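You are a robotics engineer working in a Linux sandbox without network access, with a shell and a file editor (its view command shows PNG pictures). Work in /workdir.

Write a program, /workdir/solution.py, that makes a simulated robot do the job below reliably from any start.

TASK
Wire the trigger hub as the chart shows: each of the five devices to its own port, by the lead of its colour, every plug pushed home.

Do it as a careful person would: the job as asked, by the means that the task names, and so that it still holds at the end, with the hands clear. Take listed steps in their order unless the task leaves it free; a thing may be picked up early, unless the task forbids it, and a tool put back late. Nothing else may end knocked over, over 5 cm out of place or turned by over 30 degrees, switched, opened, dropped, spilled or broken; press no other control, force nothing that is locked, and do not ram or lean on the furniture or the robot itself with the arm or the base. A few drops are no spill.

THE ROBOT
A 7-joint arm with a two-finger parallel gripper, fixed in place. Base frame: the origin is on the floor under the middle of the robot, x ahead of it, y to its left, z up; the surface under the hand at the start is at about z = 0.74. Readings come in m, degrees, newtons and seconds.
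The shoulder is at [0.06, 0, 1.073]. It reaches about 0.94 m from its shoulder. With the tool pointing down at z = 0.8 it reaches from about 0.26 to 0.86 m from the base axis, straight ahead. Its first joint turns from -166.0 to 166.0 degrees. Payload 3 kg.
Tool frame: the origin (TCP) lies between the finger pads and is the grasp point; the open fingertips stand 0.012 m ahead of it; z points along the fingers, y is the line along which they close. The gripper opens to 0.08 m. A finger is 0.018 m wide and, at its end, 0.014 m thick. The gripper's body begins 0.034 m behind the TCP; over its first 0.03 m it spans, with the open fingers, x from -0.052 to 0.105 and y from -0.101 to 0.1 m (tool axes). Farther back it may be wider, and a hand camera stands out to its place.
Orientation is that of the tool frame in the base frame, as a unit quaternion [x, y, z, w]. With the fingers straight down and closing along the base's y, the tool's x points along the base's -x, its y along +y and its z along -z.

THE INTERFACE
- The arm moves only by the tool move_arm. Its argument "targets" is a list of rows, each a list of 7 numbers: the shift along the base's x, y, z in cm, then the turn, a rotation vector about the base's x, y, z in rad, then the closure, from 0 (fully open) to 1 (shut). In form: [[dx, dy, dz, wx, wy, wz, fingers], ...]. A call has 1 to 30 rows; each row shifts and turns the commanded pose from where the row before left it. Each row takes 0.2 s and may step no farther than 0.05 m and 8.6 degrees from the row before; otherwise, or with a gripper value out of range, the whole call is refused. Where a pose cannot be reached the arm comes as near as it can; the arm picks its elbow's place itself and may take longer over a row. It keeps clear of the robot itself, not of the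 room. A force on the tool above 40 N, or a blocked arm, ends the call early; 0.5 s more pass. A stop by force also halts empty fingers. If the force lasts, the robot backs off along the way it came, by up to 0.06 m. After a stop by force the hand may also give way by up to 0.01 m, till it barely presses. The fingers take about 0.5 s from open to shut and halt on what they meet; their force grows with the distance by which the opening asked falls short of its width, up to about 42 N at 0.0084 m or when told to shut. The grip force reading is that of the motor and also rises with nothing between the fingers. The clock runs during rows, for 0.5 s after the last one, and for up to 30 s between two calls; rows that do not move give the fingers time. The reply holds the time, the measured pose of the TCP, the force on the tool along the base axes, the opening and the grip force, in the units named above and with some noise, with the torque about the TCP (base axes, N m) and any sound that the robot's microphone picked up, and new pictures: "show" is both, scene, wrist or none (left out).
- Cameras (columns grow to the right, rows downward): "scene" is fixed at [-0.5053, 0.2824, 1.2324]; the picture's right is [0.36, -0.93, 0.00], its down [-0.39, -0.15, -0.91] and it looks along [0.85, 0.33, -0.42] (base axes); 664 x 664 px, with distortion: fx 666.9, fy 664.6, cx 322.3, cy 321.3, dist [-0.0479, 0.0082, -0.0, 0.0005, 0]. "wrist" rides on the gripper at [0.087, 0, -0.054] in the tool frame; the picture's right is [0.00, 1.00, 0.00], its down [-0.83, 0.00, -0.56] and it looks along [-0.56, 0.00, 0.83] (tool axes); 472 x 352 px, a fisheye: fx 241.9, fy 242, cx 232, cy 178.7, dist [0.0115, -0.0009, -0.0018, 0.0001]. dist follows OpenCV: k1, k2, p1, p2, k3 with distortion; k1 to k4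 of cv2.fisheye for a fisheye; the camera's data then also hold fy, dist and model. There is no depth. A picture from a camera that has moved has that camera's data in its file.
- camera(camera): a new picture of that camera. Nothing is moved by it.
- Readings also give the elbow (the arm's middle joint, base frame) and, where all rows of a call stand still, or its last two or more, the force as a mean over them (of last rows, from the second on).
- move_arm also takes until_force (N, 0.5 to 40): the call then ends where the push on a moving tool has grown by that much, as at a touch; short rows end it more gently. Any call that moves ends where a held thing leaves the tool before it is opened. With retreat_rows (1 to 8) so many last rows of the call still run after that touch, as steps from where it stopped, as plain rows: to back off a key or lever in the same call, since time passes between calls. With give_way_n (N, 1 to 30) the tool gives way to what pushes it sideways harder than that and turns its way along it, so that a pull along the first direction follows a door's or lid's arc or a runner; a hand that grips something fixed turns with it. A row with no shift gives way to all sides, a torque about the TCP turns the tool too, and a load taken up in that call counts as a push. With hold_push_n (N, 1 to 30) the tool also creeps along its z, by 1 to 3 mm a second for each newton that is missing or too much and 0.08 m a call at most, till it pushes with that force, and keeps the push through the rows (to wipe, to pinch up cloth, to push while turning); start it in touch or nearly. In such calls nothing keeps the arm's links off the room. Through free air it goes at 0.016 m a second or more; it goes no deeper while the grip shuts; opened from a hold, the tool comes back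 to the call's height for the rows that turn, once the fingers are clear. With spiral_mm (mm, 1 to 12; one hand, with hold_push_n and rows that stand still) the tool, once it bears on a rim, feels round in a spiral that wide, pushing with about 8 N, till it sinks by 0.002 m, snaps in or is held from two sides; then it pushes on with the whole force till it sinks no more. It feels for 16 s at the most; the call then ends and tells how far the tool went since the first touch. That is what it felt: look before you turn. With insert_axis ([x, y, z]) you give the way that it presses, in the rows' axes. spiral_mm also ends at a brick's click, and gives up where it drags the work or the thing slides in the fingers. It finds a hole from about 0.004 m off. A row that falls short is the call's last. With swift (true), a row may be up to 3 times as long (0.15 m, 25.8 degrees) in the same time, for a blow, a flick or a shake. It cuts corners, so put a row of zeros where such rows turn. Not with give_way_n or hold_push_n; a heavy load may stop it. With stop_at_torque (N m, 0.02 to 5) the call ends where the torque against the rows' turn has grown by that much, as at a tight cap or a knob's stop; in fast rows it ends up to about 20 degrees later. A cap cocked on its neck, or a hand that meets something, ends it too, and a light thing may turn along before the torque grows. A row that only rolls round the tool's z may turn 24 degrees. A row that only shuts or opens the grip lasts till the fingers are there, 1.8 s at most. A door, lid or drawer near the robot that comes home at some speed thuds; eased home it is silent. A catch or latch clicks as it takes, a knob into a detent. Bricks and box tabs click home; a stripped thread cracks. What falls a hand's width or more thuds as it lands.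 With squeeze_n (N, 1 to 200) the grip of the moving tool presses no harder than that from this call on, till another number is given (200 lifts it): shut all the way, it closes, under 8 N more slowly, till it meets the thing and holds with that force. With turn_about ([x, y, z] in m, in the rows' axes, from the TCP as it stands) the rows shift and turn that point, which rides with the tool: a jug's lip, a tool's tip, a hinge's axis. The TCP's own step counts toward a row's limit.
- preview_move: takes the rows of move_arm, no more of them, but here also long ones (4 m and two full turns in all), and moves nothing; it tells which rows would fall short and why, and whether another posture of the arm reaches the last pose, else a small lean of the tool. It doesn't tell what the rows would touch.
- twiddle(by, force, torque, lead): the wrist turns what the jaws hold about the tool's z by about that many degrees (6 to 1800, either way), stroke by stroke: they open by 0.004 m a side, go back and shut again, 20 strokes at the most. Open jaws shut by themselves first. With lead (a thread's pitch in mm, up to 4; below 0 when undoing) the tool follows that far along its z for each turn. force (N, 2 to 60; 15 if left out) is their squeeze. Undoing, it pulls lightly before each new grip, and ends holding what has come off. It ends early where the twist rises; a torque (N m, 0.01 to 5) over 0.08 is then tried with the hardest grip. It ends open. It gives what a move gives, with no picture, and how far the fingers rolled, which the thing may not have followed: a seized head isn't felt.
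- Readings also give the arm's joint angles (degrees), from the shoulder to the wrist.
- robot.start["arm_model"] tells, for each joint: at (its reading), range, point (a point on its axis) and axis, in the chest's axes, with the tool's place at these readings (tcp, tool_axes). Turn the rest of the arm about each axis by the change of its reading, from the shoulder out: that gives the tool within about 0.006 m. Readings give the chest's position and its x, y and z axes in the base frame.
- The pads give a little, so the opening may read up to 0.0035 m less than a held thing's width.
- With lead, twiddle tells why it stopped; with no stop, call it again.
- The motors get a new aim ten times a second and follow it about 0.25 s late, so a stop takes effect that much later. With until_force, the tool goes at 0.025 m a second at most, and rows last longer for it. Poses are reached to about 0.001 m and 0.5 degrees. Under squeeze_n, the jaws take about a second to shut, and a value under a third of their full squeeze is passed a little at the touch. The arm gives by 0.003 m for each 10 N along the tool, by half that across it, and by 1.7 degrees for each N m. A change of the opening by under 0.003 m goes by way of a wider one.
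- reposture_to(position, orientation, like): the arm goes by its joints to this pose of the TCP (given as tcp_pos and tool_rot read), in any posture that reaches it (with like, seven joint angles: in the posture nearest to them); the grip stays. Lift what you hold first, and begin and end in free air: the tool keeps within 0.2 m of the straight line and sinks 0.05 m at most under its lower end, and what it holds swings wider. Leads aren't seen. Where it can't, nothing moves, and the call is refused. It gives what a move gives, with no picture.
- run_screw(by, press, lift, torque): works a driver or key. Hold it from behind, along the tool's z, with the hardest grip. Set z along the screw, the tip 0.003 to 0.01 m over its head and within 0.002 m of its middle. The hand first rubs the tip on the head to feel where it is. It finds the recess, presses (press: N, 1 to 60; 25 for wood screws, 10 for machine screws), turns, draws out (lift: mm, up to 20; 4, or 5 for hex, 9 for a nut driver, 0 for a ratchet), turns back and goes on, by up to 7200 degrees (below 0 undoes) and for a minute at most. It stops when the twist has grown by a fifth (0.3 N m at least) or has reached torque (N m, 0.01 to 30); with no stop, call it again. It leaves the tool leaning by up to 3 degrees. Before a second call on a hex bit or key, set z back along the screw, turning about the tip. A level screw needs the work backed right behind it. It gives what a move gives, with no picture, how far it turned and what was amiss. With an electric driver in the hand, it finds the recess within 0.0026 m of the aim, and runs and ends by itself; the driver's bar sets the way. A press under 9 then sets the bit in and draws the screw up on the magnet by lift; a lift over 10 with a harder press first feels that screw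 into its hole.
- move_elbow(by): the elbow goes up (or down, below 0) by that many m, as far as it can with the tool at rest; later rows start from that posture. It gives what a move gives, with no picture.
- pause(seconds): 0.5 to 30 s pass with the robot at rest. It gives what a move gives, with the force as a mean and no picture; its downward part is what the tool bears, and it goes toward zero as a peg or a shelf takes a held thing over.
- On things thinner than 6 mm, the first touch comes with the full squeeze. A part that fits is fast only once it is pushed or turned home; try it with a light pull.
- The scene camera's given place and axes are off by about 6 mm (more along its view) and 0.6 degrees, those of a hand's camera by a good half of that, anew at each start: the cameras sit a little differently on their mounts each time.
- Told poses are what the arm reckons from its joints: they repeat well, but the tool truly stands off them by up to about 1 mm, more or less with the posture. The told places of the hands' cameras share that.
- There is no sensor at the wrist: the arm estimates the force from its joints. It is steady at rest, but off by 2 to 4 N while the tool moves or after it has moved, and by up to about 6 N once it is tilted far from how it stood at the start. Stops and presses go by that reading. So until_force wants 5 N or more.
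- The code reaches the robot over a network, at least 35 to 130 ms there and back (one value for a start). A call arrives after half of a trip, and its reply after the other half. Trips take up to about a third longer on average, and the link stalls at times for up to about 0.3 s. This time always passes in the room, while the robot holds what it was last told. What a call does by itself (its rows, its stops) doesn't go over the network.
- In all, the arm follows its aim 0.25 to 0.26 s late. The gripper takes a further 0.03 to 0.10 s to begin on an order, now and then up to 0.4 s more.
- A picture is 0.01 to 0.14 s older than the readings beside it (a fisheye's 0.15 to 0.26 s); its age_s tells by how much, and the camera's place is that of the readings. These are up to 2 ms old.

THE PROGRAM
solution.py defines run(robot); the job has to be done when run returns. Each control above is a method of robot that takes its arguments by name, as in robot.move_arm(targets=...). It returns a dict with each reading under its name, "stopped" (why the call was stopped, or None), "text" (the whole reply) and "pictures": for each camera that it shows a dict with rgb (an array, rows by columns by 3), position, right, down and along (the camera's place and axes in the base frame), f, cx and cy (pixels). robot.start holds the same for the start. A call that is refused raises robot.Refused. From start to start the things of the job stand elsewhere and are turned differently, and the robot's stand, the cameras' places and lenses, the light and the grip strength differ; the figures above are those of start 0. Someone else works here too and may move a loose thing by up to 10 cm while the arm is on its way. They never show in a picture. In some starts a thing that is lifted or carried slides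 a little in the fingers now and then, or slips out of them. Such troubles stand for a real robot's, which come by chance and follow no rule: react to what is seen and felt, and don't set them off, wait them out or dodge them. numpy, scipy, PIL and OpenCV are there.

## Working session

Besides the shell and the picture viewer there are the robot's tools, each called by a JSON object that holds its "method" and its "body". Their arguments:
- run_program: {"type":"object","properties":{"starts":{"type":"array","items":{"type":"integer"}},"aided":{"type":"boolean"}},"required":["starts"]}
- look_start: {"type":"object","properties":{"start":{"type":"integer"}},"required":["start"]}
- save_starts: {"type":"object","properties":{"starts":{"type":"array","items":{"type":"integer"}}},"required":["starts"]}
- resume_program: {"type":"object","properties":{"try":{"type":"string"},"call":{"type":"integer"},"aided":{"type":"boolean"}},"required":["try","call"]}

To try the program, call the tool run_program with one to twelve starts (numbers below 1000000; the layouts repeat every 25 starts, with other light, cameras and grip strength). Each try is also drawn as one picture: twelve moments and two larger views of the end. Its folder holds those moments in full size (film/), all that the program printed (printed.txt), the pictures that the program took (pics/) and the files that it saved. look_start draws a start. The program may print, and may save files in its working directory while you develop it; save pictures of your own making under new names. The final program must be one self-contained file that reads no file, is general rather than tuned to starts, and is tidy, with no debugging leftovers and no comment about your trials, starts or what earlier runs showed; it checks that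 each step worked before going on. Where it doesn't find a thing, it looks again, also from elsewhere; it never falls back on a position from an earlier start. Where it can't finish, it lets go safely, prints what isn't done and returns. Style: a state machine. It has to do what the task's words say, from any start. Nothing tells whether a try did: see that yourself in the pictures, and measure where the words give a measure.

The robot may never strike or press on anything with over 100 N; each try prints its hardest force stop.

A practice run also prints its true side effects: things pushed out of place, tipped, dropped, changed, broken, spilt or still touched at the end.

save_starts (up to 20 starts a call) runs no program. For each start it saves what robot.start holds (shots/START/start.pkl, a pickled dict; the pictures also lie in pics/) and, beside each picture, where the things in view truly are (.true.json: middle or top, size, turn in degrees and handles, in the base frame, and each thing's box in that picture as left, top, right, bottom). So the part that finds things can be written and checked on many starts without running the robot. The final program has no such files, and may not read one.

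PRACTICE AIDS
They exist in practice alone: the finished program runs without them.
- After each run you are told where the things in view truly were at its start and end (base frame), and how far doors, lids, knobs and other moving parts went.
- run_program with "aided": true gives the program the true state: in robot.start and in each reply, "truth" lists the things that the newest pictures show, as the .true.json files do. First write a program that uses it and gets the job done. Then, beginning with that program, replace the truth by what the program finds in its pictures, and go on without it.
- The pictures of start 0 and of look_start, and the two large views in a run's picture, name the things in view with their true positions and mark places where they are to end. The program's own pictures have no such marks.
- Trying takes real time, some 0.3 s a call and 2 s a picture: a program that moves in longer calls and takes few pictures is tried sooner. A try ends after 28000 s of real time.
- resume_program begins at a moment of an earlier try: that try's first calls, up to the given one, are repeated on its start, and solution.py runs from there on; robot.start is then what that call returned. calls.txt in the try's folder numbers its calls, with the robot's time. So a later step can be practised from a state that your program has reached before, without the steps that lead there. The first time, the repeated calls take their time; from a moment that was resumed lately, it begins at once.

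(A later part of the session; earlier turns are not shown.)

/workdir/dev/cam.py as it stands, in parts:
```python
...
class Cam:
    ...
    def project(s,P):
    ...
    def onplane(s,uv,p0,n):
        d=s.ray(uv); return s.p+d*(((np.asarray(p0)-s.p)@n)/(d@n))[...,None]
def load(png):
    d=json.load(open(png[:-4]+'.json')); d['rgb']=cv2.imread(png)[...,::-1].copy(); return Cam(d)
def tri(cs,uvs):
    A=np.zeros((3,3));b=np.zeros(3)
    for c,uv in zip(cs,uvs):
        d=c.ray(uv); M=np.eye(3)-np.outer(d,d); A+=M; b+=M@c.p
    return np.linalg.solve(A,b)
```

{"method": "run_program", "body": {"starts": [1], "aided": true}}

```text
start 1: the program ran to its end; ended at 33 s after 19 calls; force stops 2, the hardest at 46 N; side effects: none; picture: runs/003_start1/film.png
truly, at the start (base frame, m): blue lead middle [0.61, -0.072, 0.743]; blue plug middle [0.617, 0.143, 0.746], turned -2.0 degrees; blue plug middle [0.6, -0.287, 0.746], turned 178.0 degrees; red lead middle [0.506, -0.038, 0.743]; red plug middle [0.49, 0.175, 0.746], turned 4.0 degrees; red plug middle [0.522, -0.251, 0.746], turned -176.0 degrees; yellow lead middle [0.644, -0.196, 0.743]; yellow plug middle [0.647, -0.412, 0.746], turned -179.0 degrees; yellow plug middle [0.641, 0.02, 0.746], turned 1.0 degrees; green lead middle [0.458, -0.19, 0.743]; green plug middle [0.488, -0.402, 0.746], turned -172.0 degrees; green plug middle [0.429, 0.022, 0.746], turned 8.0 degrees; purple lead middle [0.555, -0.211, 0.743]; purple plug middle [0.572, -0.423, 0.746], turned -175.0 degrees; purple plug middle [0.536, 0.002, 0.746], turned 5.0 degrees
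truly, at the end (base frame, m): blue lead middle [0.603, -0.071, 0.743]; blue plug middle [0.617, 0.143, 0.746], turned -2.0 degrees; blue plug middle [0.574, -0.285, 0.746], turned 174.0 degrees; red lead middle [0.506, -0.038, 0.743]; red plug middle [0.49, 0.175, 0.746], turned 4.0 degrees; red plug middle [0.522, -0.251, 0.746], turned -176.0 degrees; yellow lead middle [0.644, -0.196, 0.743]; yellow plug middle [0.647, -0.412, 0.746], turned -179.0 degrees; yellow plug middle [0.641, 0.02, 0.746], turned 1.0 degrees; green lead middle [0.458, -0.19, 0.743]; green plug middle [0.488, -0.402, 0.746], turned -172.0 degrees; green plug middle [0.429, 0.022, 0.746], turned 8.0 degrees; purple lead middle [0.554, -0.211, 0.743]; purple plug middle [0.572, -0.423, 0.746], turned -175.0 degrees; purple plug middle [0.536, 0.002, 0.746], turned 5.0 degrees; wiring chart middle [0.87, -0.188, 0.873], turned -89.0 degrees
01 0.1 [-35.7, 35.6, 11.6, 118.0, -0.3, 13.4, -26.8] 13.7
go [ 0.64 -0.34  0.8 ] err [-0.2  0.4  0.1] [-0.23 -0.06 -0.03] None [-0.5, 0.2, 0.1] 0.0801 0.1 [-43.6, 40.8, 12.9, 108.0, 0.0, 19.5, -34.7] 15.2
go [ 0.64 -0.41  0.8 ] err [0.2 0.5 0. ] [-0.13  0.05  0.1 ] None [0.2, 1.9, 1.8] 0.0801 0.1 [-48.1, 46.0, 13.1, 97.6, 0.1, 25.5, -40.0] 16.4
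go [ 0.64 -0.49  0.8 ] err [ 0.   0.7 -0.5] [-0.13  0.05  0.1 ] None [-1.2, 1.7, 0.9] 0.0801 0.1 [-51.6, 53.9, 12.8, 81.9, 0.2, 34.0, -45.1] 17.7
go [ 0.62 -0.3   0.82] err [ 0.5  0.5 -0.1] [-0.23 -0.23 -0.11] None [0.4, 0.5, 0.0] 0.0801 0.1 [-34.1, 35.4, 6.2, 107.8, -6.1, 36.8, -24.1] 19.6
go [ 0.6   -0.287  0.78 ] err [ 5.6 14.8  4.1] [-1.97 -1.59  5.32] None [0.9, 27.6, 8.2] 0.0801 0.0 [-14.9, 36.7, -11.1, 114.1, 11.9, 27.9, 52.6] 22.8
go [ 0.647 -0.412  0.87 ] err [-42.  136.3 -86. ] [-2.26 -1.15  4.43] stopped in row 2: the force on the tool passed its limit at 46 N (the readings are from after the stop); the commanded pose is now the measured one [-1.1, -0.8, -0.1] 0.0801 0.0 [-14.9, 36.8, -11.2, 114.0, 11.0, 28.2, 51.1] 23.7
go [ 0.572 -0.423  0.78 ] err [ 15.6 144.5 -16.8] [-1.82 -1.13  0.68] stopped in row 3: the force on the tool passed its limit at 40 N (the readings are from after the stop); the commanded pose is now the measured one [-0.4, 0.0, 0.7] 0.0801 0.0 [-16.6, 38.0, -10.2, 116.0, 12.1, 25.1, 48.8] 24.7
go [ 0.488 -0.402  0.78 ] err [ 16.6 145.  -16.5] [-1.7  -1.26  0.6 ] None [0.2, 0.1, 0.1] 0.0801 0.0 [-18.7, 29.5, -9.1, 133.4, 12.9, 15.9, 42.6] 26.1
go [ 0.522 -0.251  0.78 ] err [ 16.  145.9 -17.1] [-1.99 -1.12  0.7 ] None [0.1, 0.7, 1.0] 0.0801 0.0 [1.8, 27.7, -11.2, 137.7, 14.2, 13.9, 63.5] 27.6
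go [ 0.522 -0.251  0.78 ] err [ 16.3 145.7 -16.9] [-1.9  -1.2   0.78] None [-0.6, 0.0, -0.1] 0.0 17.6 [1.8, 27.7, -11.1, 137.7, 14.2, 14.0, 63.5] 29.6
go [ 0.522 -0.251  0.85 ] err [ 15.9 145.8 -16.4] [ 0.92 -1.95  0.46] None [-0.1, -0.6, 0.1] 0.0201 0.1 [-19.9, 15.6, 6.8, 140.6, -1.1, 22.1, -12.7] 32.8
time_s: 32.8
tcp_pos: [0.5379, -0.1052, 0.8336]
tool_rot: [-0.004, 1.0, 0.008, 0.017]
force: [-0.1, -0.6, 0.1]
mean force: [0.16, -0.21, 0.61]
wrist_torque: [0.09, 0.05, -0.27]
grip_width: 0.0201
gripper_force: 0.1
joint angles: [-19.9, 15.6, 6.8, 140.6, -1.1, 22.1, -12.7]
elbow: [0.218, -0.047, 1.3549]
joints allow a turn about the tool's z of: [170.0, -240.0]
chest position: [-0.0001, 0.0001, 1.073]
chest axes: [[1.0, 0.0, 0.0], [0.0, 1.0, 0.0], [0.0, 0.0, 1.0]]
stops so far: 2, the hardest at 46 N
```

```bash
cd /workdir; ls runs/003_start1 runs/003_start1/pics; head -50 runs/003_start1/printed.txt; cat runs/003_start1/calls.txt | cut -c1-200 | head
```

```text
runs/003_start1:
calls.txt
film
film.png
pics
printed.txt
solution.py

runs/003_start1/pics:
000_scene.json
000_scene.png
000_wrist.json
000_wrist.png
001_wrist.json
001_wrist.png
002_wrist.json
002_wrist.png
003_wrist.json
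003_wrist.png
005_wrist.json
005_wrist.png
006_wrist.json
006_wrist.png
007_wrist.json
007_wrist.png
008_wrist.json
008_wrist.png
010_wrist.json
010_wrist.png
011_wrist.json
011_wrist.png
012_wrist.json
012_wrist.png
013_wrist.json
013_wrist.png
015_scene.json
015_scene.png
015_wrist.json
015_wrist.png
016_scene.json
016_scene.png
016_wrist.json
016_wrist.png
017_wrist.json
017_wrist.png
018_wrist.json
018_wrist.png
019_wrist.json
019_wrist.png
020_scene.json
020_scene.png
020_wrist.json
020_wrist.png
021_scene.json
021_scene.png
021_wrist.json
021_wrist.png
022_scene.json
022_scene.png
022_wrist.json
022_wrist.png
go [0.5  0.   0.98] err [ 0.2 -0.6 -0.4] [ 0.11 -0.08 -0.02] None [0.1, -1.1, 0.1] 0.0801 0.1 [9.3, -0.2, -9.4, 130.4, 0.0, 69.7, -0.1] 1.8
time_s: 1.8
tcp_pos: [0.5002, -0.0006, 0.9796]
tool_rot: [0.0, 0.985, 0.001, -0.173]
force: [0.1, -1.1, 0.1]
wrist_torque: [0.06, 0.06, -0.08]
grip_width: 0.0801
gripper_force: 0.1
joint angles: [9.3, -0.2, -9.4, 130.4, 0.0, 69.7, -0.1]
elbow: [0.142, -0.0001, 1.3889]
joints allow a turn about the tool's z of: [110.0, -200.0]
chest position: [-0.0001, 0.0001, 1.073]
chest axes: [[1.0, 0.0, 0.0], [0.0, 1.0, 0.0], [0.0, 0.0, 1.0]]
go [ 0.56 -0.25  0.98] err [ 0.4 -0.3 -0.5] [ 0.   -0.19  0.  ] None [-0.1, -1.1, 0.0] 0.0801 0.1 [-6.1, 18.8, -19.7, 106.3, -2.4, 73.9, -24.8] 4.1
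go [0.6  0.14 0.85] err [ 0.1  0.3 -0.4] [0.11 0.   0.  ] None [-0.3, 0.1, 0.6] 0.0801 0.1 [17.9, 21.8, -3.2, 125.6, 2.4, 32.6, 12.9] 7.0
go [0.64 0.14 0.8 ] err [-0.7  1.   0.4] [-0.13 -0.06  0.1 ] None [-1.2, 1.0, 1.0] 0.0801 0.0 [21.6, 31.4, -7.4, 126.0, -1.8, 8.3, 17.4] 8.2
go [0.64  0.033 0.8  ] err [-0.1  0.6  0. ] [-0.13 -0.06  0.1 ] None [-0.4, 1.5, 0.8] 0.0801 0.1 [5.1, 29.7, -1.8, 129.4, -1.3, 5.8, 4.9] 9.6
go [ 0.64 -0.07  0.8 ] err [-0.3  0.3 -0.2] [-0.11  0.05 -0.01] None [0.4, 1.0, 0.3] 0.0801 0.1 [-11.6, 30.1, 4.3, 128.7, -1.0, 6.3, -7.2] 10.9
go [ 0.64 -0.16  0.8 ] err [-0.3  0.7  0.4] [-0.11 -0.06 -0.01] None [-0.2, 1.2, 1.4] 0.0801 0.1 [-25.0, 32.1, 8.8, 125.0, -0.7, 8.9, -17.5] 12.3
go [ 0.64 -0.25  0.8 ] err [-0.4  0.4  0.3] [-0.11  0.05 -0.01] None [0.5, 0.8, 1.4] 0.0801 0.1 [-35.7, 35.6, 11.6, 118.0, -0.3, 13.4, -26.8] 13.7
go [ 0.64 -0.34  0.8 ] err [-0.2  0.4  0.1] [-0.23 -0.06 -0.03] None [-0.5, 0.2, 0.1] 0.0801 0.1 [-43.6, 40.8, 12.9, 108.0, 0.0, 19.5, -34.7] 15.2
go [ 0.64 -0.41  0.8 ] err [0.2 0.5 0. ] [-0.13  0.05  0.1 ] None [0.2, 1.9, 1.8] 0.0801 0.1 [-48.1, 46.0, 13.1, 97.6, 0.1, 25.5, -40.0] 16.4
go [ 0.64 -0.49  0.8 ] err [ 0.   0.7 -0.5] [-0.13  0.05  0.1 ] None [-1.2, 1.7, 0.9] 0.0801 0.1 [-51.6, 53.9, 12.8, 81.9, 0.2, 34.0, -45.1] 17.7
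go [ 0.62 -0.3   0.82] err [ 0.5  0.5 -0.1] [-0.23 -0.23 -0.11] None [0.4, 0.5, 0.0] 0.0801 0.1 [-34.1, 35.4, 6.2, 107.8, -6.1, 36.8, -24.1] 19.6
go [ 0.6   -0.287  0.78 ] err [ 5.6 14.8  4.1] [-1.97 -1.59  5.32] None [0.9, 27.6, 8.2] 0.0801 0.0 [-14.9, 36.7, -11.1, 114.1, 11.9, 27.9, 52.6] 22.8
go [ 0.647 -0.412  0.87 ] err [-42.  136.3 -86. ] [-2.26 -1.15  4.43] stopped in row 2: the force on the tool passed its limit at 46 N (the readings are from after the stop); the commanded pose is now the measured one [-1.1, -0.8, -0.1] 0.0801 0.0 [-14.9, 36.8, -11.2, 114.0, 11.0, 28.2, 51.1] 23.7
go [ 0.572 -0.423  0.78 ] err [ 15.6 144.5 -16.8] [-1.82 -1.13  0.68] stopped in row 3: the force on the tool passed its limit at 40 N (the readings are from after the stop); the commanded pose is now the measured one [-0.4, 0.0, 0.7] 0.0801 0.0 [-16.6, 38.0, -10.2, 116.0, 12.1, 25.1, 48.8] 24.7
go [ 0.488 -0.402  0.78 ] err [ 16.6 145.  -16.5] [-1.7  -1.26  0.6 ] None [0.2, 0.1, 0.1] 0.0801 0.0 [-18.7, 29.5, -9.1, 133.4, 12.9, 15.9, 42.6] 26.1
go [ 0.522 -0.251  0.78 ] err [ 16.  145.9 -17.1] [-1.99 -1.12  0.7 ] None [0.1, 0.7, 1.0] 0.0801 0.0 [1.8, 27.7, -11.2, 137.7, 14.2, 13.9, 63.5] 27.6
go [ 0.522 -0.251  0.78 ] err [ 16.3 145.7 -16.9] [-1.9  -1.2   0.78] None [-0.6, 0.0, -0.1] 0.0 17.6 [1.8, 27.7, -11.1, 137.7, 14.2, 14.0, 63.5] 29.6
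go [ 0.522 -0.251  0.85 ] err [ 15.9 145.8 -16.4] [ 0.92 -1.95  0.46] None [-0.1, -0.6, 0.1] 0.0201 0.1 [-19.9, 15.6, 6.8, 140.6, -1.1, 22.1, -12.7] 32.8
time_s: 32.8
tcp_pos: [0.5379, -0.1052, 0.8336]
tool_rot: [-0.004, 1.0, 0.008, 0.017]
force: [-0.1, -0.6, 0.1]
mean force: [0.16, -0.21, 0.61]
wrist_torque: [0.09, 0.05, -0.27]
grip_width: 0.0201
gripper_force: 0.1
joint angles: [-19.9, 15.6, 6.8, 140.6, -1.1, 22.1, -12.7]
elbow: [0.218, -0.047, 1.3549]
joints allow a turn about the tool's z of: [170.0, -240.0]
chest position: [-0.0001, 0.0001, 1.073]
chest axes: [[1.0, 0.0, 0.0], [0.0, 1.0, 0.0], [0.0, 0.0, 1.0]]
stops so far: 2, the hardest at 46 N
1 1.8 s move_arm
2 4.1 s move_arm
3 7.0 s move_arm
4 8.2 s move_arm
5 9.6 s move_arm
6 10.9 s move_arm
7 12.3 s move_arm
8 13.7 s move_arm
9 15.2 s move_arm
10 16.4 s move_arm
```

View /workdir/runs/003_start1/film.png

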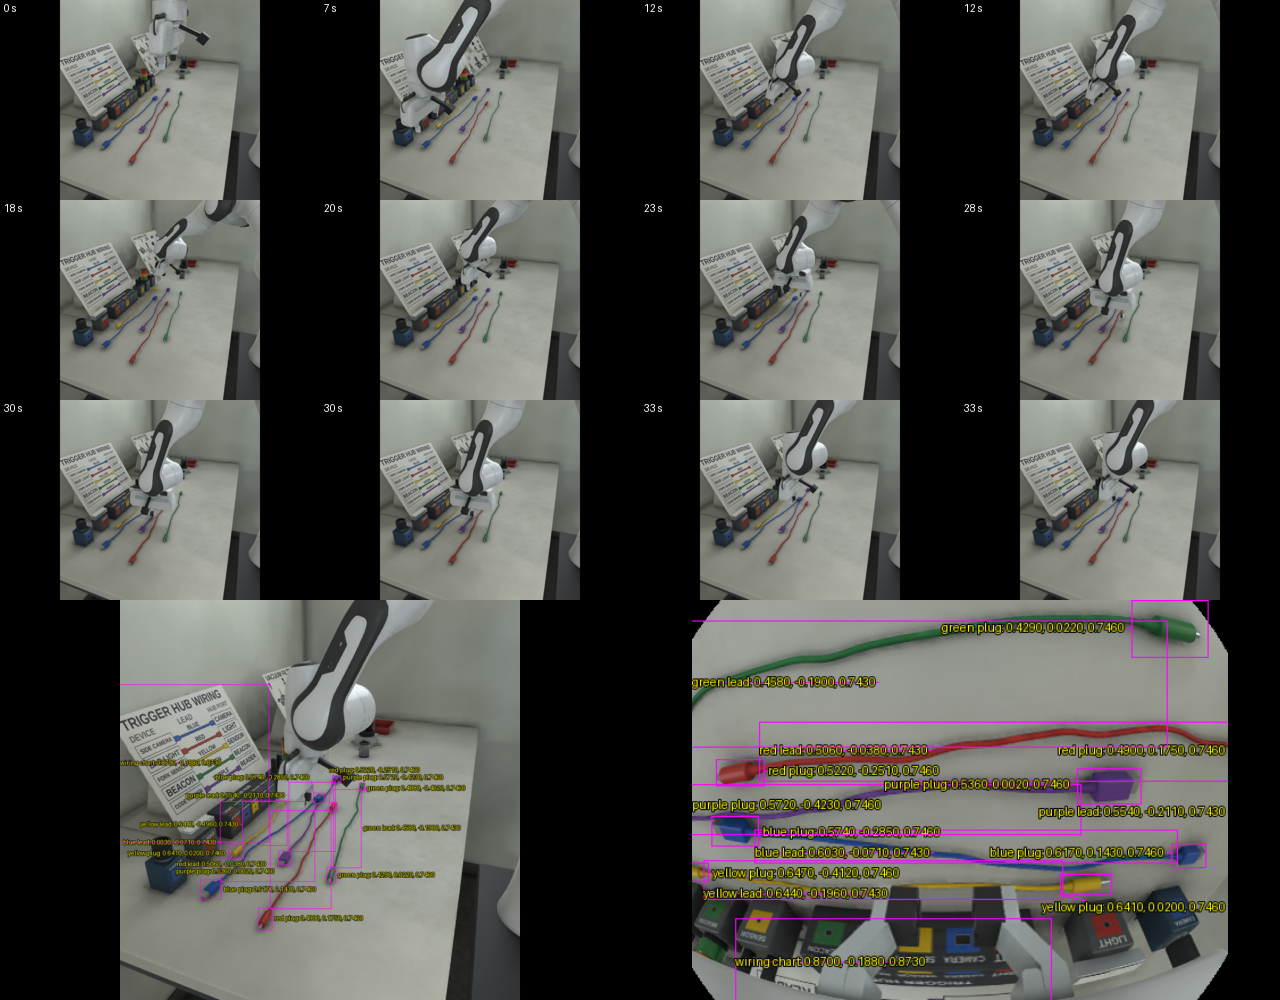

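```bash
cd /workdir; cat > dev/mont.py <<'EOF'
import sys,cv2,numpy as np
def mont(ims,cols,out,scale=1,labels=None):
    ims=[cv2.resize(i,None,fx=scale,fy=scale,interpolation=cv2.INTER_CUBIC) if scale!=1 else i.copy() for i in ims]
    h=max(i.shape[0] for i in ims); w=max(i.shape[1] for i in ims)
    rows=(len(ims)+cols-1)//cols
    M=np.zeros((rows*h,cols*w,3),np.uint8)
    for k,i in enumerate(ims):
        if i.ndim==2: i=np.dstack([i]*3)
        if labels: 
            i=np.ascontiguousarray(i); cv2.putText(i,str(labels[k]),(3,14),0,0.45,(0,0,0),3); cv2.putText(i,str(labels[k]),(3,14),0,0.45,(0,255,255),1)
        M[k//cols*h:k//cols*h+i.shape[0],k%cols*w:k%cols*w+i.shape[1]]=i
    cv2.imwrite(out,M)
if __name__=='__main__':
    out,cols,scale=sys.argv[1],int(sys.argv[2]),float(sys.argv[3])
    fs=sys.argv[4:]
    ims=[cv2.imread(f) for f in fs]
    ims=[i[::-1,::-1] if 'wrist' in f else i for i,f in zip(ims,fs)]
    mont(ims,cols,out,scale,[f.split('/')[-1][:-4] for f in fs])
EOF
P=runs/003_start1/pics; python3 dev/mont.py tmp/a.png 2 1.5 $P/001_wrist.png $P/002_wrist.png $P/005_wrist.png $P/008_wrist.png $P/012_wrist.png $P/022_wrist.png
```

```text
(no output)
```

View /workdir/tmp/a.png

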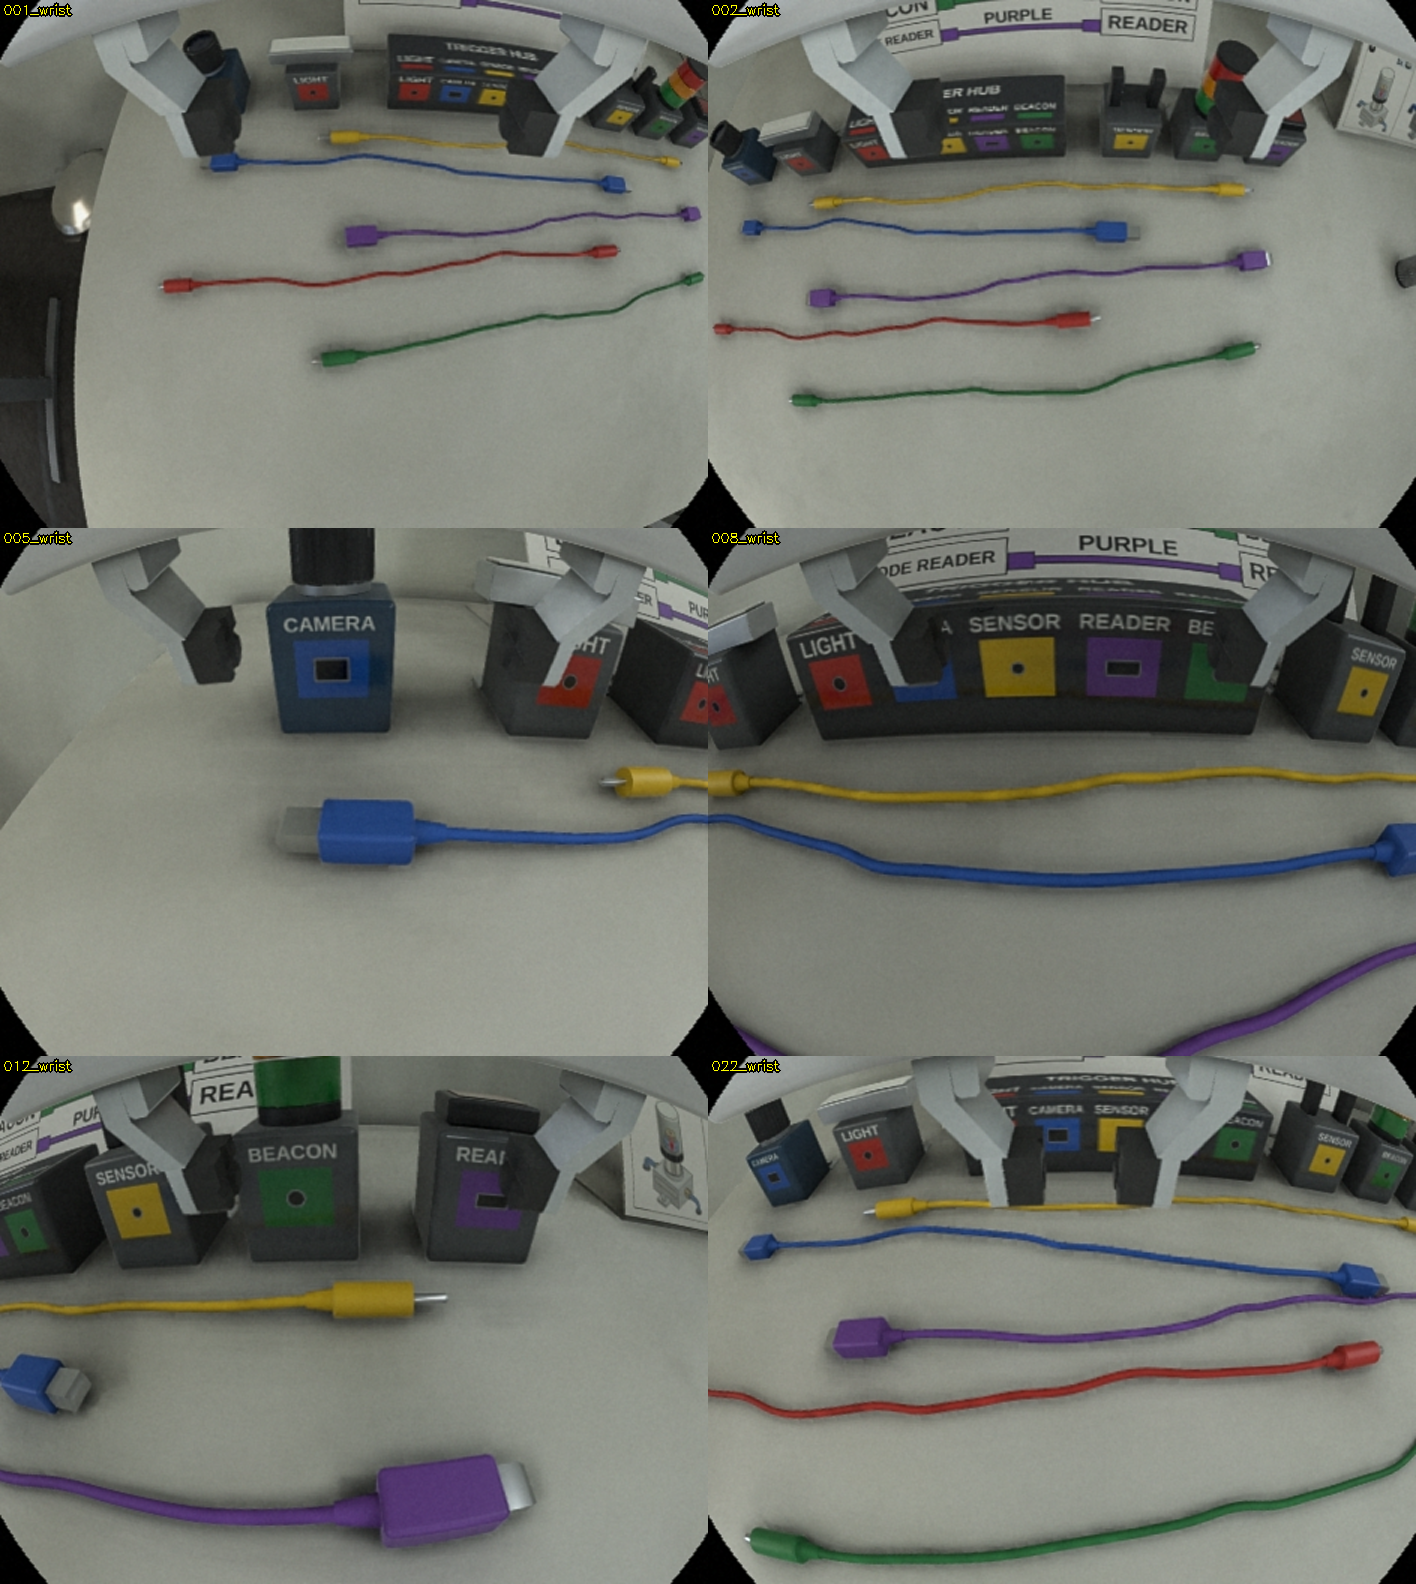

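```bash
cd /workdir/dev; cat > m1.py <<'EOF'
from cam import *
from mont import mont
P='../runs/003_start1/pics/'
cs={n:load(P+f'{n:03d}_wrist.png') for n in (1,2,3,5,6,7,8,10,11,12,13,15,22)}
# colour stats + blobs
def hsv(c): return cv2.cvtColor(c.rgb,cv2.COLOR_RGB2HSV)
H={'red':(0,),'yellow':(23,),'green':(65,),'blue':(108,),'purple':(135,)}
for n in (5,6,7,8,10,11,12,13,15,3):
    c=cs[n]; h=hsv(c).astype(int)
    out=[]
    for name,(h0,) in H.items():
        m=((np.abs((h[...,0]-h0+90)%180-90)<11)&(h[...,1]>90)&(h[...,2]>45)).astype(np.uint8)
        cnts,hier=cv2.findContours(m,cv2.RETR_CCOMP,cv2.CHAIN_APPROX_NONE)
        for k,cn in enumerate(cnts):
            if hier[0][k][3]>=0 and cv2.contourArea(cn)>15:
                M=cv2.moments(cn); uv=np.array([M['m10'],M['m01']])/M['m00']
                out.append((name,uv.round(1).tolist(),c.onplane(uv,[0.688,0,0],np.array([1.,0,0])).round(4).tolist()))
    print(n,c.p); [print('   ',o) for o in out]
EOF
python3 m1.py
```

```text
5 [0.5415 0.1415 0.829 ]
    ('red', [91.7, 249.3], [0.688, 0.0409, 0.7702])
    ('red', [3.1, 234.2], [0.688, -0.068, 0.7705])
    ('blue', [250.7, 257.0], [0.688, 0.1536, 0.7694])
    ('blue', [257.7, 225.8], [0.688, 0.1594, 0.7462])
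6 [0.5422 0.0343 0.8284]
    ('red', [253.9, 257.5], [0.688, 0.0483, 0.7695])
    ('blue', [52.6, 244.2], [0.688, -0.1049, 0.7704])
    ('blue', [404.8, 269.7], [0.688, 0.1588, 0.7893])
    ('blue', [399.0, 244.8], [0.688, 0.1607, 0.7688])
    ('blue', [373.4, 223.6], [0.688, 0.1428, 0.7484])
    ('blue', [381.4, 221.2], [0.688, 0.1513, 0.7468])
    ('blue', [377.7, 220.1], [0.688, 0.1481, 0.7455])
    ('blue', [371.9, 217.4], [0.688, 0.1434, 0.7427])
7 [ 0.5419 -0.0686  0.8284]
    ('red', [255.3, 257.9], [0.688, -0.0538, 0.7696])
    ('red', [396.0, 245.7], [0.688, 0.0546, 0.7689])
    ('green', [30.9, 240.6], [0.688, -0.235, 0.7706])
    ('blue', [185.4, 257.6], [0.688, -0.0988, 0.7699])
    ('purple', [70.5, 247.2], [0.688, -0.1892, 0.7703])
8 [ 0.5419 -0.1586  0.829 ]
    ('red', [383.8, 247.5], [0.688, -0.0475, 0.7697])
    ('red', [466.2, 232.1], [0.688, 0.061, 0.769])
    ('yellow', [265.1, 257.8], [0.688, -0.1375, 0.7703])
    ('purple', [194.9, 257.9], [0.688, -0.1825, 0.7706])
10 [ 0.5417 -0.249   0.8288]
    ('yellow', [391.0, 246.0], [0.688, -0.1305, 0.7688])
    ('green', [275.9, 256.9], [0.688, -0.2208, 0.7696])
    ('green', [48.2, 243.6], [0.688, -0.394, 0.7707])
    ('blue', [430.2, 239.5], [0.688, -0.0857, 0.7687])
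11 [ 0.5419 -0.3388  0.8287]
    ('yellow', [284.5, 256.6], [0.688, -0.3049, 0.7696])
    ('green', [161.1, 256.1], [0.688, -0.3855, 0.7702])
    ('green', [398.5, 245.2], [0.688, -0.2129, 0.769])
    ('purple', [59.4, 245.3], [0.688, -0.471, 0.7707])
    ('purple', [436.0, 238.4], [0.688, -0.1679, 0.7686])
12 [ 0.5421 -0.4088  0.8289]
    ('yellow', [379.9, 246.9], [0.688, -0.301, 0.7686])
    ('green', [273.9, 256.4], [0.688, -0.3818, 0.7695])
    ('green', [455.0, 234.0], [0.688, -0.2086, 0.7682])
13 [ 0.5421 -0.4886  0.8285]
    ('green', [385.5, 247.2], [0.688, -0.3758, 0.769])
    ('purple', [273.7, 257.4], [0.688, -0.4618, 0.7697])
15 [ 0.5332 -0.2986  0.8724]
    ('yellow', [219.3, 270.0], [0.688, -0.3087, 0.7685])
    ('blue', [445.1, 245.9], [0.688, -0.0831, 0.7668])
    ('purple', [379.7, 258.8], [0.688, -0.173, 0.7677])
    ('purple', [45.7, 252.7], [0.688, -0.4728, 0.7694])
3 [0.5133 0.141  0.9024]
    ('blue', [247.1, 273.8], [0.688, 0.1538, 0.7878])
    ('blue', [244.9, 255.0], [0.688, 0.1527, 0.7674])
    ('blue', [23.1, 236.0], [0.688, -0.1085, 0.7667])
```

```bash
cd /workdir/dev; cat > m2.py <<'EOF'
from cam import *
from scipy.optimize import least_squares
from scipy.spatial.transform import Rotation as Rot
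P='../runs/003_start1/pics/'
cs={n:load(P+f'{n:03d}_wrist.png') for n in (1,2,3,5,6,7,8,10,11,12,13,15,22)}
obs={'dB':{5:(250.7,257),6:(399,244.8),3:(244.9,255)},
'dR':{5:(91.7,249.3),6:(253.9,257.5),7:(396,245.7),8:(466.2,232.1)},
'hR':{5:(3.1,234.2),7:(255.3,257.9),8:(383.8,247.5)},
'hB':{6:(52.6,244.2),7:(185.4,257.6),10:(430.2,239.5),15:(445.1,245.9),3:(23.1,236)},
'hY':{8:(265.1,257.8),10:(391,246)},
'hP':{7:(70.5,247.2),8:(194.9,257.9),11:(436,238.4),15:(379.7,258.8)},
'hG':{7:(30.9,240.6),10:(275.9,256.9),11:(398.5,245.2),12:(455,234)},
'dY':{11:(284.5,256.6),12:(379.9,246.9),15:(219.3,270)},
'dG':{10:(48.2,243.6),11:(161.1,256.1),12:(273.9,256.4),13:(385.5,247.2)},
'dP':{11:(59.4,245.3),13:(273.7,257.4),15:(45.7,252.7)}}
for k,o in obs.items():
    X=tri([cs[n] for n in o],list(o.values()))
    print(k,X.round(4),[ (cs[n].project(X)-uv).round(1).tolist() for n,uv in o.items()])
def rect(c,o,eu,ev,w,h,res):
    u=(np.arange(int(w/res))+.5)*res-w/2; v=(np.arange(int(h/res))+.5)*res-h/2
    G=np.array(o)+u[None,:,None]*np.array(eu)+v[:,None,None]*np.array(ev)
    uv=c.project(G).astype(np.float32)
    return cv2.remap(c.rgb,uv[...,0],uv[...,1],cv2.INTER_CUBIC)[...,::-1]
from mont import mont
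ims=[]
for k,n in dict(dB=5,dR=6,hR=7,hB=7,hY=8,hP=8,hG=10,dY=11,dG=12,dP=13).items():
    o=obs[k]; X=tri([cs[n] for n in o],list(o.values()))
    ims.append(rect(cs[n],X,[0,-1,0],[0,0,-1],0.06,0.08,0.00025))
mont(ims,5,'../tmp/a.png')
EOF
python3 m2.py
```

```text
dB [0.6795 0.1527 0.773 ] [[-0.4, 0.1], [-0.4, 1.0], [0.6, -0.9]]
dR [0.679  0.0471 0.7731] [[0.3, -1.0], [-0.5, -0.2], [0.4, 0.5], [0.0, 0.4]]
hR [ 0.6786 -0.0547  0.7737] [[0.1, -0.6], [0.1, 0.5], [-0.0, 0.4]]
hB [ 0.6789 -0.0964  0.7734] [[0.1, -0.9], [0.9, -0.3], [-0.0, 1.2], [-0.2, 0.3], [-0.3, -0.4]]
hY [ 0.6779 -0.1389  0.7737] [[-0.0, -1.1], [0.1, 0.9]]
hP [ 0.6777 -0.1809  0.7741] [[-0.0, -0.4], [0.1, -0.9], [-0.2, 1.6], [0.3, -0.5]]
hG [ 0.6772 -0.2229  0.7737] [[0.3, -1.2], [-0.2, -0.3], [-0.6, 0.5], [0.7, 1.0]]
dY [ 0.6795 -0.3076  0.7731] [[-1.1, 0.1], [0.1, 1.2], [0.9, -1.2]]
dG [ 0.6781 -0.3834  0.7739] [[1.0, -0.8], [-1.6, -0.6], [0.4, 0.5], [0.5, 1.0]]
dP [ 0.6797 -0.4635  0.774 ] [[-0.1, -0.1], [-0.2, 1.4], [0.4, -0.8]]
```

View /workdir/tmp/a.png

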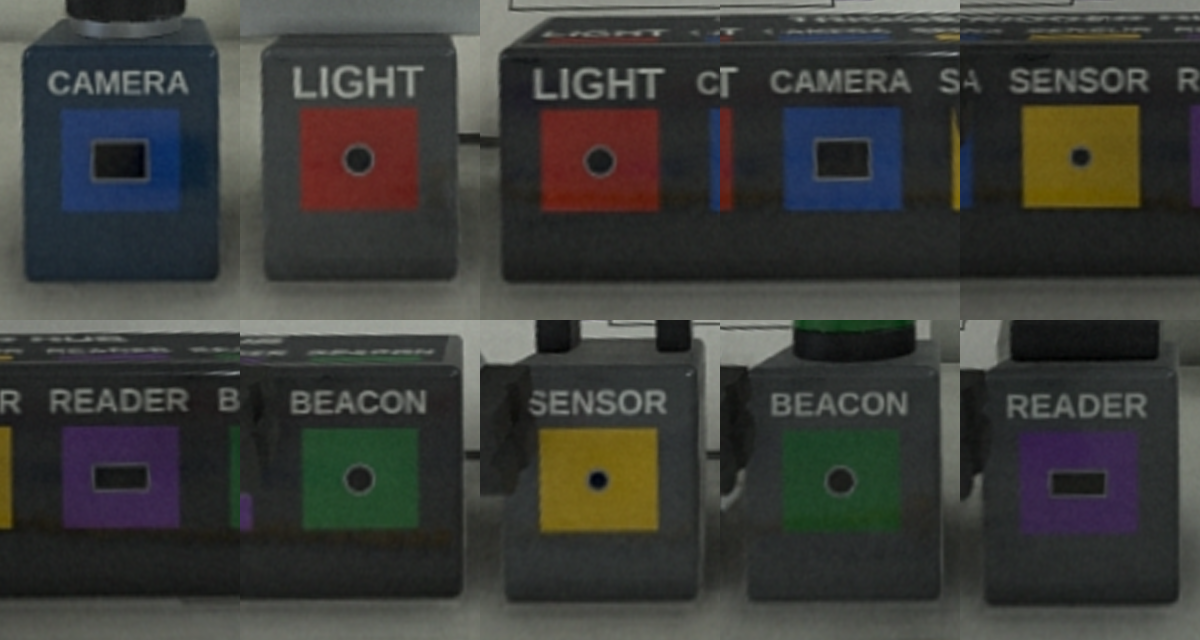

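```bash
cd /workdir/dev; cat >> cam.py <<'EOF'
def rect(c,o,eu,ev,w,h,res):
    u=(np.arange(int(round(w/res)))+.5)*res-w/2; v=(np.arange(int(round(h/res)))+.5)*res-h/2
    G=np.array(o)+u[None,:,None]*np.array(eu)+v[:,None,None]*np.array(ev)
    uv=c.project(G).astype(np.float32)
    return cv2.remap(c.rgb,uv[...,0],uv[...,1],cv2.INTER_CUBIC)[...,::-1].copy()
def grid(im,res,step=0.01,col=(0,255,255)):
    h,w=im.shape[:2]; k=step/res
    for i in range(-50,51):
        for j in range(-50,51):
            x,y=int(round(w/2+i*k)),int(round(h/2+j*k))
            if 0<=x<w and 0<=y<h: cv2.circle(im,(x,y),2 if i==0 and j==0 else 1,(0,0,255) if i%5==0 and j%5==0 else col,-1)
    return im
EOF
cat > m3.py <<'EOF'
from cam import *
from mont import mont
P='../runs/003_start1/pics/'
L=lambda n,c='wrist':load(P+f'{n:03d}_{c}.png')
ims=[]
r=0.0002
for n,o in [(5,(0.617,0.143)),(12,(0.572,-0.423)),(12,(0.647,-0.412)),(6,(0.641,0.02)),(10,(0.6,-0.287)),(15,(0.522,-0.251))]:
    ims.append(grid(rect(L(n),[*o,0.75],[0,-1,0],[-1,0,0],0.08,0.05,r),r))
mont(ims,3,'../tmp/a.png')
ims=[]
r=0.0006
c=load('../shots/1/pics/000_scene.png')
ims.append(grid(rect(c,[0.4007,0.0915,1.0685+0.05],[-1,0,0],[0,0,-1],0.3,0.25,r),r))
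c=load('../shots/0/pics/000_scene.png')
ims.append(grid(rect(c,[0.2378,0.4977,1.0034+0.05],[0,-1,0],[0,0,-1],0.3,0.25,r),r))
mont(ims,2,'../tmp/b.png')
EOF
python3 m3.py; cd ..; python3 -c "
import cv2,numpy as np
a=cv2.imread('tmp/a.png');b=cv2.imread('tmp/b.png')
b=np.pad(b,((0,0),(0,a.shape[1]-b.shape[1]),(0,0)))
cv2.imwrite('tmp/a.png',np.vstack([a,b]))"
```

```text
(no output)
```

View /workdir/tmp/a.png

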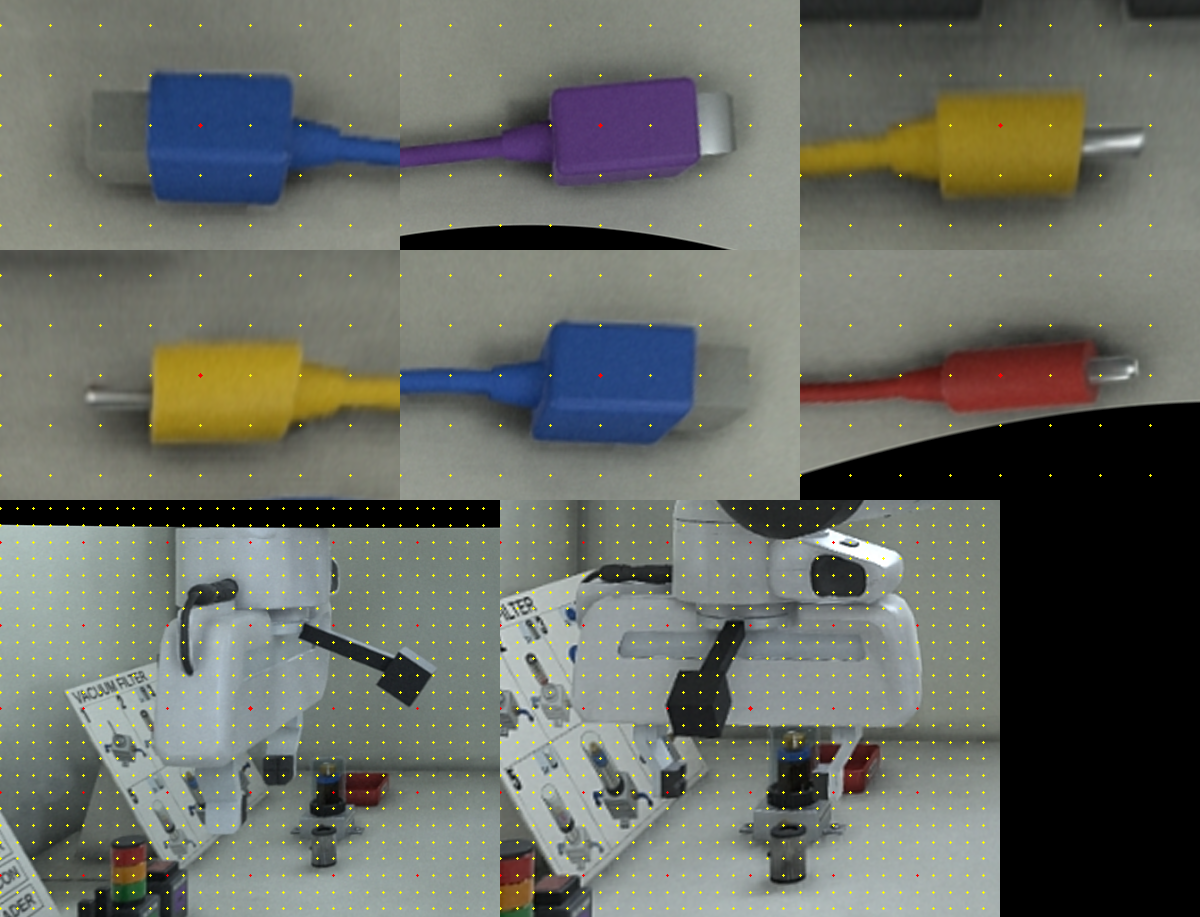

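```bash
cd /workdir; cat > dev/base.py <<'EOF'
import numpy as np
from scipy.spatial.transform import Rotation as Rot
def frame(yaw, pitch=0.0, roll=0.0):
    return (Rot.from_euler('z',yaw,degrees=True)*Rot.from_euler('x',roll,degrees=True)*Rot.from_euler('y',-pitch,degrees=True)).as_matrix()@np.diag([-1.,1,-1])
class Arm:
    def __init__(s,robot):
        s.r=robot; s.last=robot.start; s.sync(); s.g=0.0
    def sync(s):
        s.p=np.array(s.last['tcp_pos']); s.R=Rot.from_quat(s.last['tool_rot']).as_matrix()
    def go(s,p=None,R=None,g=None,step=0.04,show=None,hold=0,tag='',**kw):
        p=s.p if p is None else np.array(p,float); R=s.R if R is None else R; g=s.g if g is None else g
        d=p-s.p; w=Rot.from_matrix(R@s.R.T).as_rotvec()
        n=max(1,int(np.ceil(max(np.linalg.norm(d)/step,np.linalg.norm(w)/0.14))))
        rows=[[*(d/n*100),*(w/n),g]]*n+[[0,0,0,0,0,0,g]]*hold
        rows=[[float(x) for x in r] for r in rows]
        while rows:
            k=dict(kw)
            if show and len(rows)<=30: k['show']=show
            s.last=s.r.move_arm(targets=rows[:30],**k); rows=rows[30:]
            if s.last['stopped']: break
        s.p,s.R,s.g=p,R,g
        l=s.last
        print('go',tag,np.array(l['tcp_pos']),'err',((np.array(l['tcp_pos'])-p)*1000).round(1),np.degrees(Rot.from_matrix(Rot.from_quat(l['tool_rot']).as_matrix()@R.T).as_rotvec()).round(1),l['stopped'],l['force'],l['grip_width'],l['gripper_force'],l['time_s'], [x for x in l['text'].split('\n') if 'sound' in x or 'hear' in x])
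        if l['stopped'] or 'hold_push_n' in kw: s.sync()
        return l
EOF
cat dev/base.py > solution.py; cat >> solution.py <<'EOF'
def run(robot):
    a=Arm(robot)
    hub=np.array([0.678,-0.139,0.77])
    for (dx,dy,z,yaw,pitch,roll) in [(-0.12,0,0.95,0,-10,0),(-0.08,0,0.84,0,0,0),(-0.08,0.06,0.84,-35,5,0),(-0.08,-0.06,0.84,35,5,0),(-0.07,0,0.83,0,5,20),(-0.07,0,0.83,0,5,-20),(-0.06,0,0.80,0,25,0),(-0.04,0,0.79,0,10,0),(-0.1,0,0.9,0,-25,0)]:
        a.go([hub[0]+dx,hub[1]+dy,z],frame(yaw,pitch,roll),hold=1,show='wrist')
    robot.camera(camera='wrist')
    # overhead view of the row
    a.go([0.62,-0.39,0.98],frame(0,-33),hold=1,show='wrist')
    a.go([0.62,0.1,0.98],frame(0,-33),hold=1,show='wrist')
    a.go([0.6,-0.383,0.85],frame(0,0),g=0.85)
    for th in (0,10,20):
        a.go([0.62,-0.383,0.776],frame(0,th),hold=1)
        a.go([0.68,-0.383,0.776],until_force=6,step=0.005,tag='beacon%d'%th,show='both')
        a.go([0.62,-0.383,0.776])
    a.go([0.6,-0.383,0.85],frame(0,0))
    a.go([0.42,0.13,0.85],frame(0,0))
    for yaw,th,ro in ((-90,0,0),(-90,10,0),(-90,20,0),(-90,27,0),(-90,0,20),(-90,0,28),(-90,0,-28),(-90,15,25)):
        a.go([0.37,-0.15,0.80],frame(yaw,th,ro))
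        a.go([0.37,-0.15,0.77],hold=1)
        a.go([0.37,-0.15,0.745],until_force=6,step=0.003,tag='table %d %d'%(th,ro))
        a.go([0.37,-0.15,0.80])
    for g in (0,0.5,0.8,1.0):
        a.go([0.37,-0.15,0.85],frame(-90,0,0),g=g,hold=4,show='wrist')
EOF
```

```text
(no output)
```

{"method": "run_program", "body": {"starts": [1]}}

```text
start 1: the program ran to its end; ended at 98 s after 60 calls; force stops 2, the hardest at 40 N; side effects: none; picture: runs/004_start1/film.png
truly, at the start (base frame, m): blue lead middle [0.61, -0.072, 0.743]; blue plug middle [0.617, 0.143, 0.746], turned -2.0 degrees; blue plug middle [0.6, -0.287, 0.746], turned 178.0 degrees; red lead middle [0.506, -0.038, 0.743]; red plug middle [0.49, 0.175, 0.746], turned 4.0 degrees; red plug middle [0.522, -0.251, 0.746], turned -176.0 degrees; yellow lead middle [0.644, -0.196, 0.743]; yellow plug middle [0.647, -0.412, 0.746], turned -179.0 degrees; yellow plug middle [0.641, 0.02, 0.746], turned 1.0 degrees; green lead middle [0.458, -0.19, 0.743]; green plug middle [0.488, -0.402, 0.746], turned -172.0 degrees; green plug middle [0.429, 0.022, 0.746], turned 8.0 degrees; purple lead middle [0.555, -0.211, 0.743]; purple plug middle [0.572, -0.423, 0.746], turned -175.0 degrees; purple plug middle [0.536, 0.002, 0.746], turned 5.0 degrees
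truly, at the end (base frame, m): blue lead middle [0.61, -0.072, 0.743]; blue plug middle [0.617, 0.143, 0.746], turned -2.0 degrees; blue plug middle [0.6, -0.287, 0.746], turned 178.0 degrees; red lead middle [0.506, -0.038, 0.743]; red plug middle [0.49, 0.175, 0.746], turned 4.0 degrees; red plug middle [0.522, -0.251, 0.746], turned -176.0 degrees; yellow lead middle [0.644, -0.196, 0.743]; yellow plug middle [0.647, -0.412, 0.746], turned -179.0 degrees; yellow plug middle [0.641, 0.02, 0.746], turned 1.0 degrees; green lead middle [0.458, -0.19, 0.743]; green plug middle [0.488, -0.402, 0.746], turned -172.0 degrees; green plug middle [0.429, 0.022, 0.746], turned 8.0 degrees; purple lead middle [0.555, -0.211, 0.743]; purple plug middle [0.572, -0.423, 0.746], turned -175.0 degrees; purple plug middle [0.536, 0.002, 0.746], turned 5.0 degrees
2] 0.0124 0.1 67.2 []
go  [ 0.369 -0.15   0.8  ] err [-1.  0.  0.] [-0.3 -0.2 -0. ] None [-0.1, 0.9, -0.6] 0.0124 0.1 68.1 []
go  [ 0.3695 -0.1505  0.8002] err [-0.5 -0.5  0.2] [-0.4 -0.1 -0.2] None [-0.6, 1.8, 2.2] 0.0124 0.0 70.0 []
go  [ 0.3694 -0.15    0.7703] err [-0.6  0.   0.3] [-0.4  0.  -0.2] None [-1.0, 0.7, 1.5] 0.0124 0.0 71.0 []
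go table 0 20 [ 0.3695 -0.1499  0.7586] err [-0.5  0.1 13.6] [-0.4  0.  -0.2] stopped in row 6: the force on the tool changed by as much as was asked; the commanded pose now lies on the row's line, as far along as the tool got [0.2, 1.5, 0.9] 0.0124 0.0 72.8 []
go  [ 0.3696 -0.1498  0.8006] err [-0.4  0.2  0.6] [-0.2  0.  -0. ] None [-0.3, 0.7, 1.4] 0.0124 0.1 73.7 []
go  [ 0.3699 -0.1507  0.8006] err [-0.1 -0.7  0.6] [ 0.4  1.2 -0.1] None [-0.2, 2.0, 1.0] 0.0124 0.1 74.9 []
go  [ 0.3699 -0.1504  0.7964] err [-0.1 -0.4 26.4] [ 0.3  1.3 -0.3] None [0.0, 0.3, 2.2] 0.0124 0.1 75.7 []
go table 0 28 [ 0.3719 -0.1537  0.7814] err [ 1.9 -3.7 36.4] [1.  2.4 0.3] None [-0.8, 1.9, 1.2] 0.0124 0.0 78.1 []
go  [ 0.3714 -0.1529  0.8305] err [ 1.4 -2.9 30.5] [0.8 1.9 0.4] None [-0.3, 1.4, 1.0] 0.0124 0.0 79.2 []
go  [ 0.3707 -0.1534  0.8308] err [ 0.7 -3.4 30.8] [  0.9 -45.9  -0.3] None [0.4, 1.5, 1.1] 0.0124 0.1 80.6 []
go  [ 0.3708 -0.1527  0.8   ] err [ 0.8 -2.7 30. ] [  1.2 -46.1  -0.2] None [0.0, 0.7, 0.9] 0.0124 0.0 81.7 []
go table 0 -28 [ 0.3707 -0.1527  0.7747] err [ 0.7 -2.7 29.7] [  1.2 -45.9  -0.2] None [-0.3, 0.3, 1.6] 0.0124 0.0 84.0 []
go  [ 0.3716 -0.1531  0.8302] err [ 1.6 -3.1 30.2] [  0.9 -45.8  -0.3] None [-1.2, 2.0, 0.9] 0.0124 0.0 85.1 []
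go  [ 0.3717 -0.1534  0.8303] err [ 1.7 -3.4 30.3] [11.6 -2.7  7.1] None [-0.1, 2.6, 1.3] 0.0124 0.0 86.1 []
go  [ 0.3727 -0.1557  0.8109] err [ 2.7 -5.7 40.9] [11.6 -2.6  7.2] None [0.3, 0.9, 1.9] 0.0124 0.1 87.4 []
go table 15 25 [ 0.3737 -0.1576  0.7967] err [ 3.7 -7.6 51.7] [12.3 -2.   7.5] None [-0.4, 1.4, 1.9] 0.0124 0.1 89.8 []
go  [ 0.3737 -0.1568  0.8402] err [ 3.7 -6.8 40.2] [12.3 -2.   7.4] None [-1.0, 0.9, 0.8] 0.0124 0.1 90.9 []
go  [ 0.3738 -0.157   0.8401] err [ 3.8 -7.  -9.9] [ -1.  -27.1   1.1] None [0.1, 1.7, 0.0] 0.0801 0.0 92.2 []
go  [ 0.3738 -0.157   0.8401] err [ 3.8 -7.  -9.9] [ -1.  -27.1   1.1] None [-0.1, 1.7, 0.5] 0.0399 0.0 94.0 []
go  [ 0.3737 -0.157   0.8401] err [ 3.7 -7.  -9.9] [ -1.  -27.1   1.1] None [-0.2, 1.6, 0.9] 0.016 0.1 96.1 []
go  [ 0.3737 -0.157   0.8401] err [ 3.7 -7.  -9.9] [ -1.  -27.1   1.1] None [0.2, 1.4, 1.0] 0.0 27.4 97.9 []
```

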